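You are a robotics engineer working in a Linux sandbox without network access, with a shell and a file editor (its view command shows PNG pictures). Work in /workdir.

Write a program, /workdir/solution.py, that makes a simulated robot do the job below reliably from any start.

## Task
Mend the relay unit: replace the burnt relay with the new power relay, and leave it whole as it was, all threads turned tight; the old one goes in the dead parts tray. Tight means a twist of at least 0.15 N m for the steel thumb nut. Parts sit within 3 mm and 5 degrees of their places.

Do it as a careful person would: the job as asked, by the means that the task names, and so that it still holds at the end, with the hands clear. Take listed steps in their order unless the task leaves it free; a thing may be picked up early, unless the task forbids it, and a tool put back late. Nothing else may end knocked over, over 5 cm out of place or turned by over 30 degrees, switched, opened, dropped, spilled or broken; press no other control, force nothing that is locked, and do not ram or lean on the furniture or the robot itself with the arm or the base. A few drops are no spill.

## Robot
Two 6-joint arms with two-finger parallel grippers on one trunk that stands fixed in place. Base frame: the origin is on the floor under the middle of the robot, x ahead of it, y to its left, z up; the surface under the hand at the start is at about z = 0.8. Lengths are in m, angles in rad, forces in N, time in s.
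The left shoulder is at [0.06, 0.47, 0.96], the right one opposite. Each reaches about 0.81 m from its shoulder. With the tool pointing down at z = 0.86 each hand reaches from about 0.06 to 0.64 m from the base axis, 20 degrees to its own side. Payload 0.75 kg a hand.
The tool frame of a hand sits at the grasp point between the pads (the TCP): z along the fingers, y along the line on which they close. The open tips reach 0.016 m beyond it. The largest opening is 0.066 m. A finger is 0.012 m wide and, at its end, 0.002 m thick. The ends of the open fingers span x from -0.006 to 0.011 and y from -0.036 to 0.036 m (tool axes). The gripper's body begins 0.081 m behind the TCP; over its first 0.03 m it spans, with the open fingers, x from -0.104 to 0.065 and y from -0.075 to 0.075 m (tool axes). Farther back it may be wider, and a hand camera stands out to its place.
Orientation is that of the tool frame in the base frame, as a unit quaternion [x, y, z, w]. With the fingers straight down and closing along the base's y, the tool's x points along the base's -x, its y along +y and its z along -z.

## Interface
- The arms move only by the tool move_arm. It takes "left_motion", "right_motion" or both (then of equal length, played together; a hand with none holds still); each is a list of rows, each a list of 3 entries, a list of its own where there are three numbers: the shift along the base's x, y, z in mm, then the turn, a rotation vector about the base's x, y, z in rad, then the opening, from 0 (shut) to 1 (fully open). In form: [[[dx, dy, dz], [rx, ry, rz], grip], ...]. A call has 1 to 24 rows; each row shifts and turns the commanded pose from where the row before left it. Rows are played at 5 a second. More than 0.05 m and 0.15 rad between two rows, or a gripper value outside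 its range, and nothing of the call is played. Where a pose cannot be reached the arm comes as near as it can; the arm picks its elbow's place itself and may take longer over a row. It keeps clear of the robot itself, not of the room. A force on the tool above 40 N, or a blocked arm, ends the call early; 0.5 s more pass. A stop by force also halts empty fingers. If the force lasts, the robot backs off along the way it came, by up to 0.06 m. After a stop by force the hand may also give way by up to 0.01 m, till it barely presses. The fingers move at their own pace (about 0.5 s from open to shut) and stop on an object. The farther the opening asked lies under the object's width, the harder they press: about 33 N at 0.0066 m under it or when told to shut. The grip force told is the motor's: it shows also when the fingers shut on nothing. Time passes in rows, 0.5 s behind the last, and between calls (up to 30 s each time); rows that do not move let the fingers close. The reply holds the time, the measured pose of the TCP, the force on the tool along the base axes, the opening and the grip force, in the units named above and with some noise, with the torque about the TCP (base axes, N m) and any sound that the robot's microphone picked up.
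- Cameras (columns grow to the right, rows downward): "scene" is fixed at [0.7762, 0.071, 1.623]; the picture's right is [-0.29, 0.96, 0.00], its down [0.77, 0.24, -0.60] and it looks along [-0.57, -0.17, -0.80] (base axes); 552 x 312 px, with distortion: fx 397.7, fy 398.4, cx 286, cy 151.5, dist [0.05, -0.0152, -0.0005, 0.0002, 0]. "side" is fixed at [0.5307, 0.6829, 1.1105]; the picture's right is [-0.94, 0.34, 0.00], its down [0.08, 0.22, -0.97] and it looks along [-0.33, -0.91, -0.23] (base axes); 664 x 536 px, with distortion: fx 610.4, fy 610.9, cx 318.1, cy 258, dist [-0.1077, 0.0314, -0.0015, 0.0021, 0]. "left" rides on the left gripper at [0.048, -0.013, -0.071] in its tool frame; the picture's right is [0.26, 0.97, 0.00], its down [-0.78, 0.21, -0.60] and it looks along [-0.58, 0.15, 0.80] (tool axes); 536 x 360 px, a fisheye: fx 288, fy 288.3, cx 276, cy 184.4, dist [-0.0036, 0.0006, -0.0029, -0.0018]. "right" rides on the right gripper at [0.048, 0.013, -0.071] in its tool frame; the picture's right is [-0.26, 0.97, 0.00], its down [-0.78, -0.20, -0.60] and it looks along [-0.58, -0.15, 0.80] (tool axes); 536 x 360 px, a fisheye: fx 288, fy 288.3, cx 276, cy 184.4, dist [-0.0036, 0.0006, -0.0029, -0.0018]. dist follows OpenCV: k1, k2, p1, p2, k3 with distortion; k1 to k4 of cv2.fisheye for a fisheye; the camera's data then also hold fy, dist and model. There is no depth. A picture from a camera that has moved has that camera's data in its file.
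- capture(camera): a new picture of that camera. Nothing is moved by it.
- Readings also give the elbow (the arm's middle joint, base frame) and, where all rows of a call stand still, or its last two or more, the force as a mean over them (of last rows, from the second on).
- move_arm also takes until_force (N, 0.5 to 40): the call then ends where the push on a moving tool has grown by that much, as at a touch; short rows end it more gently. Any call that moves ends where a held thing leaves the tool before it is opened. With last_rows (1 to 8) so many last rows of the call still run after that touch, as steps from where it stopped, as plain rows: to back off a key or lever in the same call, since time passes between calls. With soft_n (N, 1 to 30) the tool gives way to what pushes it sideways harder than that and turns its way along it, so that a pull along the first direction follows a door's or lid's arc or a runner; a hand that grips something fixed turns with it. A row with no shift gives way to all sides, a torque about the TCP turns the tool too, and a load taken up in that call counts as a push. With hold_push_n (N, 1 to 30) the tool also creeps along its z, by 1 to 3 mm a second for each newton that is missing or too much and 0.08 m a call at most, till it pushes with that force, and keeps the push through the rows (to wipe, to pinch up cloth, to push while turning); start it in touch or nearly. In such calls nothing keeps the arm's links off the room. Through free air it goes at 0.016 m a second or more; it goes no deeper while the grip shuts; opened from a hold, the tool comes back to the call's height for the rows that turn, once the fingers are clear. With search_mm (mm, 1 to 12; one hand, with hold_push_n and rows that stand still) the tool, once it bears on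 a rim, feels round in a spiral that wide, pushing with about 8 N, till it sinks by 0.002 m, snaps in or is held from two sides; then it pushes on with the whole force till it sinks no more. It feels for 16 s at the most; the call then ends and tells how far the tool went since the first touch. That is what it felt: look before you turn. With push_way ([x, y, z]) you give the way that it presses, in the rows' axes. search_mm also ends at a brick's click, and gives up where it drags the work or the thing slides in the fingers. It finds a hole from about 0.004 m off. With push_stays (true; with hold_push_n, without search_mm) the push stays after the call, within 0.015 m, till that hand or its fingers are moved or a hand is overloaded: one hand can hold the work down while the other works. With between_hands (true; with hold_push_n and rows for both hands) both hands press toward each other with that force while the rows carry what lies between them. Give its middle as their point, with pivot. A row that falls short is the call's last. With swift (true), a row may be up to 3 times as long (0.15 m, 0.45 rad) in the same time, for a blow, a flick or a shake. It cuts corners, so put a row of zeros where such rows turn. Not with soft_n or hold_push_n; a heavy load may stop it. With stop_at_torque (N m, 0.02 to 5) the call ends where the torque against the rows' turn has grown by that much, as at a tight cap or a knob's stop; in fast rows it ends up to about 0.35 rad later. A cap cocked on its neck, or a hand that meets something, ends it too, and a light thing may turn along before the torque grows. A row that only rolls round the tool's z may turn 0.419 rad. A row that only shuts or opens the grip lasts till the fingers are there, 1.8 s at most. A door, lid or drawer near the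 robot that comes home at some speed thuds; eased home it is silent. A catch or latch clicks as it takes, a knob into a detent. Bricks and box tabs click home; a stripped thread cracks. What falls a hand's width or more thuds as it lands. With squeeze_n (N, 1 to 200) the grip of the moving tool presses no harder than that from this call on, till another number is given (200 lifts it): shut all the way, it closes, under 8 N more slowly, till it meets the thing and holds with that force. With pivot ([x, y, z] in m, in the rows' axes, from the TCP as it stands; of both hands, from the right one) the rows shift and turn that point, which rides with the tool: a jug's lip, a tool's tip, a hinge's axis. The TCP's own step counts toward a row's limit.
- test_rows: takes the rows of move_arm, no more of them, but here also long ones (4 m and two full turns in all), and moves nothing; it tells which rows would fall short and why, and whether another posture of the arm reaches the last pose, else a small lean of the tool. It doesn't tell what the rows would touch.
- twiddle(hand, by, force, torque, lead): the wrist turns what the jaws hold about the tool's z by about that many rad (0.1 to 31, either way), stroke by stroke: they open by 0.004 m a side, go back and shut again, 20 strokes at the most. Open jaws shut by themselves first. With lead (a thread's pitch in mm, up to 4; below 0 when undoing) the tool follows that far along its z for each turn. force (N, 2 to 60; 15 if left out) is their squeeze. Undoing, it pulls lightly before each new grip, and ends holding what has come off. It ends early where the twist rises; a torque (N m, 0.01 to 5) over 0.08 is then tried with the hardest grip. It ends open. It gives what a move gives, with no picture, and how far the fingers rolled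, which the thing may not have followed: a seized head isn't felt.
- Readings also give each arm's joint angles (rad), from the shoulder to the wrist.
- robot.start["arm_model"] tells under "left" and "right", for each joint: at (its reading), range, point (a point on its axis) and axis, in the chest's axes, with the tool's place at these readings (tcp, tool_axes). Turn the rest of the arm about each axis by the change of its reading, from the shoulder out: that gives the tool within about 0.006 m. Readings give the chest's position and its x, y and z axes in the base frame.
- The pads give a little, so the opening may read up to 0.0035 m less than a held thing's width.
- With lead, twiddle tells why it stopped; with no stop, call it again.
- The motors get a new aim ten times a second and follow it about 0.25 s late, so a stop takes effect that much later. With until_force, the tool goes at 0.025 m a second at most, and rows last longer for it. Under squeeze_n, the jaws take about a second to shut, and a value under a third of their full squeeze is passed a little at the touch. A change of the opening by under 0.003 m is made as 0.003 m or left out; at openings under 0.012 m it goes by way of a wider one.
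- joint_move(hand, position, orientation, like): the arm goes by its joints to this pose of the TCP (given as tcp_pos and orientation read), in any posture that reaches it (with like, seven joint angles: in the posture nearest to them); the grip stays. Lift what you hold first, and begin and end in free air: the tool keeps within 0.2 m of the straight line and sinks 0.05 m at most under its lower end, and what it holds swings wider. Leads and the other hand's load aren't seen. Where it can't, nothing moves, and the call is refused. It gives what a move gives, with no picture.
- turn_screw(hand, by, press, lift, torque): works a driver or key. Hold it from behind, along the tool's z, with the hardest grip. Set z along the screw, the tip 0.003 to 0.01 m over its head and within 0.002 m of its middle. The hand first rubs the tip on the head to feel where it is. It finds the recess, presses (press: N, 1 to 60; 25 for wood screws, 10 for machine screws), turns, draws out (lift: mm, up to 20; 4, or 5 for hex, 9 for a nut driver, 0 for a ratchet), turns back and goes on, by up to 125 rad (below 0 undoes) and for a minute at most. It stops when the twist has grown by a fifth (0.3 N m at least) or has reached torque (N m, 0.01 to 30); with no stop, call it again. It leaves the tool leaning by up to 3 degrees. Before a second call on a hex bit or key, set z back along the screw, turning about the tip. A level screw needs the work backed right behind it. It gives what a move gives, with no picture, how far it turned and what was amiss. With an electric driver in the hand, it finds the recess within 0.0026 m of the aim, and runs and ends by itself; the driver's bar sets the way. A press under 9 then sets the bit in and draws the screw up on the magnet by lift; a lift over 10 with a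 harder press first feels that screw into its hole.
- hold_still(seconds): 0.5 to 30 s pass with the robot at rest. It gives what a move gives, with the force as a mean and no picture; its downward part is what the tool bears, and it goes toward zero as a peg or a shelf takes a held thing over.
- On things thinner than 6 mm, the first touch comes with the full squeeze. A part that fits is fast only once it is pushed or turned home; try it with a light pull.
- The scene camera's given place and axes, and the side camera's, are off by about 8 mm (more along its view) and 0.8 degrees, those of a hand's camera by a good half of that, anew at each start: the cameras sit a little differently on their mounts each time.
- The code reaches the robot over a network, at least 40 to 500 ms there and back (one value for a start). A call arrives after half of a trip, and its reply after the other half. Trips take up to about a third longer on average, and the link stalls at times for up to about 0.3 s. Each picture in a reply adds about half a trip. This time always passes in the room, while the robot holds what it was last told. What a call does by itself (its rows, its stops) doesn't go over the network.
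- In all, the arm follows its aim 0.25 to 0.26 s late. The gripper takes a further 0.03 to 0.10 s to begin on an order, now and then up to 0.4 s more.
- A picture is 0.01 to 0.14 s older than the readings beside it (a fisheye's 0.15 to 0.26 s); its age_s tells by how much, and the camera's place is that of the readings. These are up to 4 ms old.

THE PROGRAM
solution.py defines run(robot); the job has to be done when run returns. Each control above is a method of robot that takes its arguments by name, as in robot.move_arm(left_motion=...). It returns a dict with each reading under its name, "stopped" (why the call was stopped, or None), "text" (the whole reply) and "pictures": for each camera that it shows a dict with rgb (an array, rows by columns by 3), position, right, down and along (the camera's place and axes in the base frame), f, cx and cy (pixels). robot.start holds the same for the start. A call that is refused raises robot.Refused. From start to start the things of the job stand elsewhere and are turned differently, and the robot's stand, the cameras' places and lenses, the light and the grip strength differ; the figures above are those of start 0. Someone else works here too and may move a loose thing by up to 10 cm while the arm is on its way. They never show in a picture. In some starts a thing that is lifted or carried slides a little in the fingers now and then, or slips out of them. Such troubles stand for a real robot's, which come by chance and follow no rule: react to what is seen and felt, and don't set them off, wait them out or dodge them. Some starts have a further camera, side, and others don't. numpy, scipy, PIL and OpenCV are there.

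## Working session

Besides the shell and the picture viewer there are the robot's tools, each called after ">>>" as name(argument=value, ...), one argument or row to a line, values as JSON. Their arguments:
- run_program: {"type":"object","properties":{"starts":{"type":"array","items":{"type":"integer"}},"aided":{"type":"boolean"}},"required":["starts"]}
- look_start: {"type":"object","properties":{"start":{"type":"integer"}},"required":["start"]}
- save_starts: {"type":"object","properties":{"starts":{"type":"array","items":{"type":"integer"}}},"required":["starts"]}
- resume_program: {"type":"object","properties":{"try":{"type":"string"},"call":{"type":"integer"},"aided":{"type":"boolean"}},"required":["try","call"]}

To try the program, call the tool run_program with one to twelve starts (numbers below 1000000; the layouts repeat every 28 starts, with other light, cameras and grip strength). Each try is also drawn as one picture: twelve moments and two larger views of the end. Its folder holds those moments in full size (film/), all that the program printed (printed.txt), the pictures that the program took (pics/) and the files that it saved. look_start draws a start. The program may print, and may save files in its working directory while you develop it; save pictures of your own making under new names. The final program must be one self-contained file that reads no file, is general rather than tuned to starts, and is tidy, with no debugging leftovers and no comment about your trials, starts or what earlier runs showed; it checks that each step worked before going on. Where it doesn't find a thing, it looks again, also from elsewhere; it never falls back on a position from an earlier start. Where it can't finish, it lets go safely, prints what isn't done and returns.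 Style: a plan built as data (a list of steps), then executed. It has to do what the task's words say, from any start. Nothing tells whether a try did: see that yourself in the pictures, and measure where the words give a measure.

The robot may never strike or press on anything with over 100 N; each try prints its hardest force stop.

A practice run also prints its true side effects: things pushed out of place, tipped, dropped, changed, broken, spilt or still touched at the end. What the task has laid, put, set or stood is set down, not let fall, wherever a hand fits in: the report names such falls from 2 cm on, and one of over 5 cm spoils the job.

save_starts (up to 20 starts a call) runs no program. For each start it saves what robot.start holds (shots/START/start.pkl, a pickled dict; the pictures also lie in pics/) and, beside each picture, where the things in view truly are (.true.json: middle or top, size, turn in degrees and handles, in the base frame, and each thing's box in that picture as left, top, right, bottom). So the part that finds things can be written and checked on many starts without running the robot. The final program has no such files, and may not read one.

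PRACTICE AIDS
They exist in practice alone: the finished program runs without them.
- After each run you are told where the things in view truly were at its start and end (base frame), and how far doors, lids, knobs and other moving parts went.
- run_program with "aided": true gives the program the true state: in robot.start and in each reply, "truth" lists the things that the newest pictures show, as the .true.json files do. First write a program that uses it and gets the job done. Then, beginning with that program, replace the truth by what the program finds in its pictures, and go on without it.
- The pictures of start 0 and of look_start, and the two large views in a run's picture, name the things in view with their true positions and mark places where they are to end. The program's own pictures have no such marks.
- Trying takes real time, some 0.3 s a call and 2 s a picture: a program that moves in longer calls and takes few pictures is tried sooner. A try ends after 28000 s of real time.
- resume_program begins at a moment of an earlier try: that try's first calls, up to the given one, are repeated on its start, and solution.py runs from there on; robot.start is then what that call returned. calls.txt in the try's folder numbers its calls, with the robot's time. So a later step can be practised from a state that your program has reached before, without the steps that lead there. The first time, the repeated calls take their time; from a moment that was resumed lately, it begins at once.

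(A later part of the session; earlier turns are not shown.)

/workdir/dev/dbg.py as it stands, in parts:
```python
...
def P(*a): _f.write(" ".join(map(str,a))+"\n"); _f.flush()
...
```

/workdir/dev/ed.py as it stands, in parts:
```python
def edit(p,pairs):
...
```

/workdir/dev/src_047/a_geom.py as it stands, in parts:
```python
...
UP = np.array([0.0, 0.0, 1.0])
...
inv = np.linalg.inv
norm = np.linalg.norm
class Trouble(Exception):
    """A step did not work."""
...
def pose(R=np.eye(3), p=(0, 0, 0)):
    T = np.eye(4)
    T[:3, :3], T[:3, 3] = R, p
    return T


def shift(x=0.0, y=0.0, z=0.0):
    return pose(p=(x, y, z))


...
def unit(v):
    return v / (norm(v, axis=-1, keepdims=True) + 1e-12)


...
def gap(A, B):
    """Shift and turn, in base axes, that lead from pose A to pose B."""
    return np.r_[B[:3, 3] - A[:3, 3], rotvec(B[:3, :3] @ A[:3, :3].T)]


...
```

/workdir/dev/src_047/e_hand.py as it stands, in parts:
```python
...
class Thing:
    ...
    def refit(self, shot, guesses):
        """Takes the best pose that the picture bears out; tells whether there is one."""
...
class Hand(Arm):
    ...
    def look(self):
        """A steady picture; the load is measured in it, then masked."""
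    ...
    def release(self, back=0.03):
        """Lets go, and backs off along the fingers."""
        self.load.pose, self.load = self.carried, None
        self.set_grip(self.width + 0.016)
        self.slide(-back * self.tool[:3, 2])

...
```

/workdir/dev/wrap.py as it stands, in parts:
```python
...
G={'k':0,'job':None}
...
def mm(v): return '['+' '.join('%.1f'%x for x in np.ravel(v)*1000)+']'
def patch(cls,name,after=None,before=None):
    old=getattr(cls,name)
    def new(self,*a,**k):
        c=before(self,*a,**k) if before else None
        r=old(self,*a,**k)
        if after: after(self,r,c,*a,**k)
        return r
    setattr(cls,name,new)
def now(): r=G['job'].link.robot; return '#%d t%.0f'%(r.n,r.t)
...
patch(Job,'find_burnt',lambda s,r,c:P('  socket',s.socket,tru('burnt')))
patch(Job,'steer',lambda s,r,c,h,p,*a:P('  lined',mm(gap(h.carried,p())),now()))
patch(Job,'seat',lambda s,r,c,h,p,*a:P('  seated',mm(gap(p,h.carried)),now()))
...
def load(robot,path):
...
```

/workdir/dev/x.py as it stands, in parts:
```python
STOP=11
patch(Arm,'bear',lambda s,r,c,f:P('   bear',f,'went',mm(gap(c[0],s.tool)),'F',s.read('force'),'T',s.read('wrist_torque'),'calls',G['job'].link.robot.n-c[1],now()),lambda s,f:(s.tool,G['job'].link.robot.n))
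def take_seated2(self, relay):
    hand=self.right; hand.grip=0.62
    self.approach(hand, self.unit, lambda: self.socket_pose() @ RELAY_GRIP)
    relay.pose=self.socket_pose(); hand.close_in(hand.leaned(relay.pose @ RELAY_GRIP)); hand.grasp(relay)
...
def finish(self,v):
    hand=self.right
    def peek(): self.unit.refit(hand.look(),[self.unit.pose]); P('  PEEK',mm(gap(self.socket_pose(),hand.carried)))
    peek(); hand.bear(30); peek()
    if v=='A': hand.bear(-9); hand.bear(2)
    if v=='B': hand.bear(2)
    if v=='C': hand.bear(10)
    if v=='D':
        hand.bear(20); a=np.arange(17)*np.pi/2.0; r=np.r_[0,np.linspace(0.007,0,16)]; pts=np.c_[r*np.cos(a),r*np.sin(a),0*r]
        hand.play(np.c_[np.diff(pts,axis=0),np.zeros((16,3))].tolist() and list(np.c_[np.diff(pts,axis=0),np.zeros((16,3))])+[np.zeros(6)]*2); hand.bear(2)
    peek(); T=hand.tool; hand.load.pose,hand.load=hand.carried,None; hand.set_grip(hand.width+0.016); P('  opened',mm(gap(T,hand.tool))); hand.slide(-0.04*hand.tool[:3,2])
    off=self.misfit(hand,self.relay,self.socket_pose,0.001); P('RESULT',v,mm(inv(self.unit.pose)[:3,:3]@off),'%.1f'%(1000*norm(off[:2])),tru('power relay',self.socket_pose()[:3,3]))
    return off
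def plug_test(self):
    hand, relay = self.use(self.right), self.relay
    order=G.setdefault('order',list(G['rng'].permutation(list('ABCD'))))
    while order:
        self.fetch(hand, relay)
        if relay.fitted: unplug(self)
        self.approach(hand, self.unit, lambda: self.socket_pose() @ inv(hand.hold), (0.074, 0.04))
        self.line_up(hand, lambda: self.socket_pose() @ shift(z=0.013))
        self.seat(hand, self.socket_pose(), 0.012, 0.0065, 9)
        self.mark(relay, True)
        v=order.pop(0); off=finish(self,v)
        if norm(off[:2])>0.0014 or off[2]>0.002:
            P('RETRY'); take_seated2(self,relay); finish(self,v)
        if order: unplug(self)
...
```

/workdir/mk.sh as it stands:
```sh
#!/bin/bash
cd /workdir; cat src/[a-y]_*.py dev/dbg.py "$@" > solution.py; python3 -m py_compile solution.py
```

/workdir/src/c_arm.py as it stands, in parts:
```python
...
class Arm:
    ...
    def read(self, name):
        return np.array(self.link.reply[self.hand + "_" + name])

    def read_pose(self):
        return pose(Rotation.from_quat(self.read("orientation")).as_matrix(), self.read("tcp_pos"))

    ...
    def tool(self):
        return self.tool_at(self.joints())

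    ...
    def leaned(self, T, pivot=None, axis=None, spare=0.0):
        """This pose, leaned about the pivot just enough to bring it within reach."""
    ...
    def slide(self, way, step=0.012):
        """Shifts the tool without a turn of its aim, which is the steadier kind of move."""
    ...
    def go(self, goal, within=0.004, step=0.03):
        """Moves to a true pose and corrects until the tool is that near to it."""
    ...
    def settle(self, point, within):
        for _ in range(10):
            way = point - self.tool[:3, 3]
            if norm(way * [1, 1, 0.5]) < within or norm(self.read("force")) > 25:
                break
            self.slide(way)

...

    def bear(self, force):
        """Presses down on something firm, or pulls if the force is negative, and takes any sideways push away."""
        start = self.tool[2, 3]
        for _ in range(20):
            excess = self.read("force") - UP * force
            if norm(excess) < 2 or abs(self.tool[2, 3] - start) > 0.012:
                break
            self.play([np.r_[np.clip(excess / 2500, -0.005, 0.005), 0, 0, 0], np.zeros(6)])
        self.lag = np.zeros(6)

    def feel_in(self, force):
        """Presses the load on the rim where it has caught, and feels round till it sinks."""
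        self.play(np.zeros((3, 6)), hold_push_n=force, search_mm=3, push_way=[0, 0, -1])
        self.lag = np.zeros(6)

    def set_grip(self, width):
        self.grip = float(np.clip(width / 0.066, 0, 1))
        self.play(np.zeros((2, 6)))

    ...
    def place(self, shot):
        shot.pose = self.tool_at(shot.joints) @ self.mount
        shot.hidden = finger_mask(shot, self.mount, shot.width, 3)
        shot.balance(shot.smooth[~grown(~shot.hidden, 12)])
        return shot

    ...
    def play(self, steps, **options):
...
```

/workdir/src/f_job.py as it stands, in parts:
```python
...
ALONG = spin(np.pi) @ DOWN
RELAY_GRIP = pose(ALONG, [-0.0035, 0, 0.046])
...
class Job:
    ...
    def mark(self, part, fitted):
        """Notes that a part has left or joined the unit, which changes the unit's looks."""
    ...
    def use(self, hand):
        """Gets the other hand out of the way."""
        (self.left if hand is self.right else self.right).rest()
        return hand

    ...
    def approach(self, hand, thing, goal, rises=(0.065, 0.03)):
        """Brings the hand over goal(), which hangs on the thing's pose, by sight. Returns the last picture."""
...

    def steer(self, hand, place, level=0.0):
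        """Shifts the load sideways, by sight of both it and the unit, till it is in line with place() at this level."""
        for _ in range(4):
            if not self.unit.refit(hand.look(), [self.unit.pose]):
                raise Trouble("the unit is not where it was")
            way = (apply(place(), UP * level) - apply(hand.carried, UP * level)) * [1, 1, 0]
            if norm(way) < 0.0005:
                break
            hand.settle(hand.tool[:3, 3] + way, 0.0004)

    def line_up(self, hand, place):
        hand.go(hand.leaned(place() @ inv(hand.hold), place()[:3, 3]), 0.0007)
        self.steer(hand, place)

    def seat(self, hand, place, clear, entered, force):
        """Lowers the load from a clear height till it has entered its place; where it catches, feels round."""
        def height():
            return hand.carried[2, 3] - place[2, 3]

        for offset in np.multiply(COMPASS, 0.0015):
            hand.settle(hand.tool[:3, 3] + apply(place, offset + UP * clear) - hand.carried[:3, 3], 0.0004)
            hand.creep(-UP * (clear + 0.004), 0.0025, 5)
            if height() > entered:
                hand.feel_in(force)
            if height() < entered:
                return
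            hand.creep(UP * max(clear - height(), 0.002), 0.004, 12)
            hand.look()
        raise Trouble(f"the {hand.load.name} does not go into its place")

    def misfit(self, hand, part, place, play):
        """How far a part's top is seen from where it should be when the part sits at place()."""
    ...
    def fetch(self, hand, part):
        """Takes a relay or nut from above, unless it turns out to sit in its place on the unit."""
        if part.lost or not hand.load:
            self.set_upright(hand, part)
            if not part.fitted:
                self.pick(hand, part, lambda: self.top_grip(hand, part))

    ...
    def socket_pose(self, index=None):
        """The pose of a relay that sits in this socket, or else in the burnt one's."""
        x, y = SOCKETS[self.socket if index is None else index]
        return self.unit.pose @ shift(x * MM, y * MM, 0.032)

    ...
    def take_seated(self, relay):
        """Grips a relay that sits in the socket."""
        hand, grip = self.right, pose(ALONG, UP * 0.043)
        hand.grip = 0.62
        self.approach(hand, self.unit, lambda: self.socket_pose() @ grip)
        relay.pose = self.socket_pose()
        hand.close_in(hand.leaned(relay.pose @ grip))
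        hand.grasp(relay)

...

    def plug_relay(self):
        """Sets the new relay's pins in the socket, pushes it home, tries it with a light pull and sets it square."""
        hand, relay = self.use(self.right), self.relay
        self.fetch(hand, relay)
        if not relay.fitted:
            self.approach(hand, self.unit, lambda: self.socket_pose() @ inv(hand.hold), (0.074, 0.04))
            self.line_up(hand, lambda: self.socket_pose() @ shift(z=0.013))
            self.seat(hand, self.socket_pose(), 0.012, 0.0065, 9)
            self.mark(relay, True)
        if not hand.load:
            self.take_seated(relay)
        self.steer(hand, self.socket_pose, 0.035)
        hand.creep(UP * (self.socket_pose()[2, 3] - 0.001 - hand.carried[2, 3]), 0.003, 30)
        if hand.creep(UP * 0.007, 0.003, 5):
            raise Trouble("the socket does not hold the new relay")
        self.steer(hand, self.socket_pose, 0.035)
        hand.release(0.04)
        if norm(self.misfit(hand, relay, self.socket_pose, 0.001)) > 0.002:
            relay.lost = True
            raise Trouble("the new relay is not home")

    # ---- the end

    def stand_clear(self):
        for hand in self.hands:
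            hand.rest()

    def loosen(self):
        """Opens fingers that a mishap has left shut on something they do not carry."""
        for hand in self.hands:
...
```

>>> run_program(
  starts=[15,4],
  aided=true,
)

```text
start 15: the program ran to its end; ended at 115 s after 92 calls; force stops 0; side effects: none; picture: runs/049_start15/film.png
truly, at the start (base frame, m): relay unit middle [0.322, -0.112, 0.849], turned -100.0 degrees; unit cover middle [0.322, -0.112, 0.864], turned -100.0 degrees; power relay middle [0.36, -0.317, 0.833], turned -83.0 degrees; steel thumb nut middle [0.346, -0.046, 0.892], turned -100.0 degrees; steel thumb nut middle [0.321, -0.183, 0.892], turned -100.0 degrees; dead parts tray top [0.37, 0.101, 0.804], turned -103.0 degrees; dead parts tray middle [0.37, 0.101, 0.812], turned -103.0 degrees; relay holder middle [0.358, -0.318, 0.814], turned -83.0 degrees; jumper board middle [0.567, -0.033, 0.811], turned -73.0 degrees; edge connector adapter middle [0.55, -0.099, 0.804], turned -95.0 degrees; chip tester power switch middle [0.567, 0.294, 0.845], slid to 0.0 (shut 0.0, open 0.012); tin signal modulator middle [0.578, -0.243, 0.813], turned -98.0 degrees; 20-pin memory chip marked 006 middle [0.554, -0.15, 0.805], turned -102.0 degrees; printer port bracket middle [0.627, -0.022, 0.813], turned -82.0 degrees; clear relay middle [0.598, -0.108, 0.812], turned -83.0 degrees; 20-pin memory chip marked 005 middle [0.564, -0.151, 0.805], turned -112.0 degrees
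truly, at the end (base frame, m): relay unit middle [0.322, -0.112, 0.849], turned -100.0 degrees; unit cover middle [0.322, -0.112, 0.864], turned -100.0 degrees; power relay middle [0.36, -0.317, 0.833], turned -83.0 degrees; steel thumb nut middle [0.346, -0.046, 0.892], turned -100.0 degrees; steel thumb nut middle [0.321, -0.183, 0.892], turned -100.0 degrees; dead parts tray top [0.37, 0.101, 0.804], turned -103.0 degrees; relay holder middle [0.358, -0.318, 0.814], turned -83.0 degrees; tin signal modulator middle [0.578, -0.243, 0.813], turned -98.0 degrees; red wire middle [0.581, -0.267, 0.803]; orange wire middle [0.589, -0.266, 0.805]; dead parts tray middle [0.37, 0.101, 0.812], turned -103.0 degrees; blue wire middle [0.59, -0.281, 0.804]; 20-pin memory chip marked 006 middle [0.554, -0.15, 0.805], turned -102.0 degrees; black wire middle [0.6, -0.272, 0.807]; black wire middle [0.602, -0.284, 0.808]; 20-pin memory chip marked 005 middle [0.564, -0.151, 0.805], turned -112.0 degrees
truly, parts that move: chip tester power switch slides from 0 (shut) to 12 (open) mm: 0 at the start, 0 to 0 on the way, 0 at the end; cell contact slider slides from 0 (shut) to 7 (open) mm: 0 at the start, 0 to 0 on the way, 0 at the end
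0 K 25.4 b 0.02 res 0.244 lag sd 3.9 range -7.2 8.8 tau -0.63 0.61
1 K -11.9 b 0.04 res 0.561 lag sd 9.2 range -14.1 19.6 tau -1.52 1.30
2 K 187.3 b 2.03 res 1.130 lag sd 9.7 range -32.3 8.0 tau -3.09 3.01
3 K 0.6 b 0.03 res 0.153 lag sd 3.0 range -7.9 6.6 tau -0.31 0.36
4 K -50.4 b 0.35 res 1.215 lag sd 3.4 range -5.2 13.2 tau -1.74 1.99
5 K 9.9 b -0.01 res 0.047 lag sd 4.9 range -9.6 12.7 tau -0.12 0.12

start 4: the program ran to its end; ended at 110 s after 92 calls; force stops 0; side effects: none; picture: runs/049_start4/film.png
truly, at the start (base frame, m): relay unit middle [0.49, -0.139, 0.849], turned -70.0 degrees; unit cover middle [0.49, -0.139, 0.864], turned -70.0 degrees; power relay middle [0.461, -0.309, 0.822], turned 107.0 degrees; steel thumb nut middle [0.478, -0.069, 0.892], turned -70.0 degrees; steel thumb nut middle [0.525, -0.201, 0.892], turned -70.0 degrees; dead parts tray top [0.524, 0.102, 0.804], turned -115.0 degrees; relay holder middle [0.476, -0.334, 0.814], turned -73.0 degrees; dead parts tray middle [0.524, 0.102, 0.812], turned -115.0 degrees; jumper board middle [0.667, -0.033, 0.811], turned -73.0 degrees; edge connector adapter middle [0.65, -0.099, 0.804], turned -95.0 degrees; 20-pin memory chip marked 006 middle [0.654, -0.15, 0.805], turned -102.0 degrees; tin signal modulator middle [0.678, -0.243, 0.813], turned -98.0 degrees; 20-pin memory chip marked 005 middle [0.664, -0.151, 0.805], turned -112.0 degrees; red wire middle [0.681, -0.267, 0.803]; orange wire middle [0.689, -0.266, 0.805]; 16-pin memory chip middle [0.678, -0.154, 0.805], turned -98.0 degrees
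truly, at the end (base frame, m): relay unit middle [0.49, -0.139, 0.849], turned -70.0 degrees; unit cover middle [0.49, -0.139, 0.864], turned -70.0 degrees; power relay middle [0.461, -0.309, 0.822], turned 107.0 degrees; steel thumb nut middle [0.478, -0.069, 0.892], turned -70.0 degrees; steel thumb nut middle [0.525, -0.201, 0.892], turned -70.0 degrees; dead parts tray top [0.524, 0.102, 0.804], turned -115.0 degrees; relay holder middle [0.476, -0.334, 0.814], turned -73.0 degrees; 20-pin memory chip marked 006 middle [0.654, -0.15, 0.805], turned -102.0 degrees; tin signal modulator middle [0.678, -0.243, 0.813], turned -98.0 degrees; red wire middle [0.681, -0.267, 0.803]; 20-pin memory chip marked 005 middle [0.664, -0.151, 0.805], turned -112.0 degrees; dead parts tray middle [0.524, 0.102, 0.812], turned -115.0 degrees; orange wire middle [0.689, -0.266, 0.805]; blue wire middle [0.69, -0.281, 0.804]; 16-pin memory chip middle [0.678, -0.154, 0.805], turned -98.0 degrees; edge connector adapter middle [0.65, -0.099, 0.804], turned -95.0 degrees
0 K 34.5 b 0.01 res 0.257 lag sd 5.3 range -10.8 11.8 tau -0.91 1.40
1 K 15.5 b -0.05 res 0.894 lag sd 8.4 range -13.3 18.2 tau -2.21 4.86
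2 K 162.6 b 1.43 res 1.201 lag sd 9.5 range -26.1 9.7 tau -2.99 2.62
3 K 2.7 b 0.01 res 0.181 lag sd 3.4 range -11.9 9.8 tau -0.39 0.42
4 K -47.6 b 0.14 res 1.107 lag sd 4.6 range -11.6 13.7 tau -1.93 1.66
5 K 11.2 b 0.01 res 0.071 lag sd 6.2 range -11.3 12.9 tau -0.14 0.44
```

```bash
cd /workdir && cat > /tmp/e.py <<'E'
exec(open('dev/ed.py').read())
edit('src/c_arm.py',[(('    def bear(self, force):','    def feel_in(self, force):'),'''    def press(self, *forces):
        """Bears on something firm with each of these forces in turn, then takes the strain out of the arm."""
        start, asked = self.read_pose(), np.zeros(6)
        for force in forces:
            for _ in range(14):
                excess = self.read("force") - UP * force
                if norm(excess * [0.5, 0.5, 1]) < 2 or not -0.012 < gap(start, self.read_pose())[2] < 0.001:
                    break
                step = np.r_[np.clip(excess / [4000, 4000, 2500], -0.005, 0.005), 0, 0, 0]
                self.play([step, np.zeros(6)])
                asked += step
        for _ in range(3):
            step = gap(start, self.read_pose()) - asked
            self.play([step / 2, step / 2, np.zeros(6)])
            asked += step

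''')])
edit('src/f_job.py',[
('''        hand, grip = self.right, pose(ALONG, UP * 0.043)
        hand.grip = 0.62
''','''        hand, grip = self.right, shift(z=-0.003) @ RELAY_GRIP
        hand.grip = 0.62
'''),
(('    def plug_relay(self):','    # ---- the end'),'''    def plug_relay(self):
        """Sets the new relay's pins in the socket, pushes it home, tries it with a light pull and looks at it."""
        hand, relay = self.use(self.right), self.relay
        self.fetch(hand, relay)
        if not relay.fitted:
            self.approach(hand, self.unit, lambda: self.socket_pose() @ inv(hand.hold), (0.074, 0.04))
            self.line_up(hand, lambda: self.socket_pose() @ shift(z=0.013))
            self.seat(hand, self.socket_pose(), 0.012, 0.0065, 9)
            self.mark(relay, True)
        if not hand.load:
            self.take_seated(relay)
        hand.press(30, -9)
        hand.release(0.04)
        off = self.misfit(hand, relay, self.socket_pose, 0.001)
        if max(norm(off[:2]), off[2]) > 0.002:
            relay.lost = off[2] > 0.002
            raise Trouble("the new relay is not home")

'''),
(('    def steer(self, hand, place, level=0.0):','    def seat(self'),'''    def line_up(self, hand, place):
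        """Brings the load to place(), by sight of both it and the unit."""
        hand.go(hand.leaned(place() @ inv(hand.hold), place()[:3, 3]), 0.0007)
        for _ in range(4):
            if not self.unit.refit(hand.look(), [self.unit.pose]):
                raise Trouble("the unit is not where it was")
            way = gap(hand.carried, place())[:3] * [1, 1, 0]
            if norm(way) < 0.0005:
                break
            hand.settle(hand.tool[:3, 3] + way, 0.0004)

'''),
])
E
sed -n '/def steer/,/def line_up/p' src/f_job.py; cat dev/ed.py
```

```text
    def steer(self, hand, place, level=0.0):
        """Shifts the load sideways, by sight of both it and the unit, till it is in line with place() at this level."""
        for _ in range(4):
            if not self.unit.refit(hand.look(), [self.unit.pose]):
                raise Trouble("the unit is not where it was")
            way = (apply(place(), UP * level) - apply(hand.carried, UP * level)) * [1, 1, 0]
            if norm(way) < 0.0005:
                break
            hand.settle(hand.tool[:3, 3] + way, 0.0004)

    def line_up(self, hand, place):
def edit(p,pairs):
    p='/workdir/'+p; s=open(p).read()
    for a,b in pairs:
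        if isinstance(a,tuple):
            assert s.count(a[0])==1,(p,a[0],s.count(a[0]))
            i=s.index(a[0]); j=s.index(a[1],i) if a[1] else len(s); s=s[:i]+b+s[j:]
        else:
            assert s.count(a)==1,(p,a,s.count(a)); s=s.replace(a,b)
    open(p,'w').write(s)
```

```bash
cd /workdir && python3 /tmp/e.py && sed -i "s/^patch(Job,'steer'/patch(Job,'line_up'/" dev/wrap.py && cat >> dev/wrap.py <<'E'
patch(Arm,'press',lambda s,r,c,*f:P('   press',f,'went',mm(gap(c[0],s.tool)),'F',s.read('force'),'calls',G['job'].link.robot.n-c[1],now()),lambda s,*f:(s.tool,G['job'].link.robot.n))
patch(Arm,'set_grip',lambda s,r,c,w:c[1] and w>0.01 and norm(gap(c[0],s.tool)[:3])>0.0025 and P('   sprang',mm(gap(c[0],s.tool))),lambda s,w:(s.tool,s.grip==0))
E
cp dev/x.py dev/plug_exp.py; python3 - <<'E'
s=open('/workdir/dev/x.py').read()
s=s[:s.index('patch(Arm')]+"DROPS={9:(0.02,0.75)}\n"+s[s.index('def take_seated2'):]
a=s.index('    def peek()'); b=s.index('    off=self.misfit')
s=s[:a]+'''    hand.press(*((30,-9) if v=='E' else (30,)))
    T=hand.tool; hand.load.pose,hand.load=hand.carried,None; hand.set_grip(hand.width+0.016); P('  opened',mm(gap(T,hand.tool))); hand.slide(-0.04*hand.tool[:3,2])
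'''+s[b:]
s=s.replace("list('ABCD')","list('EEF')").replace("take_seated2(self,relay); finish","self.take_seated(relay); finish")
open('/workdir/dev/x.py','w').write(s)
E
./mk.sh dev/wrap.py dev/x.py
```

```text
(no output)
```

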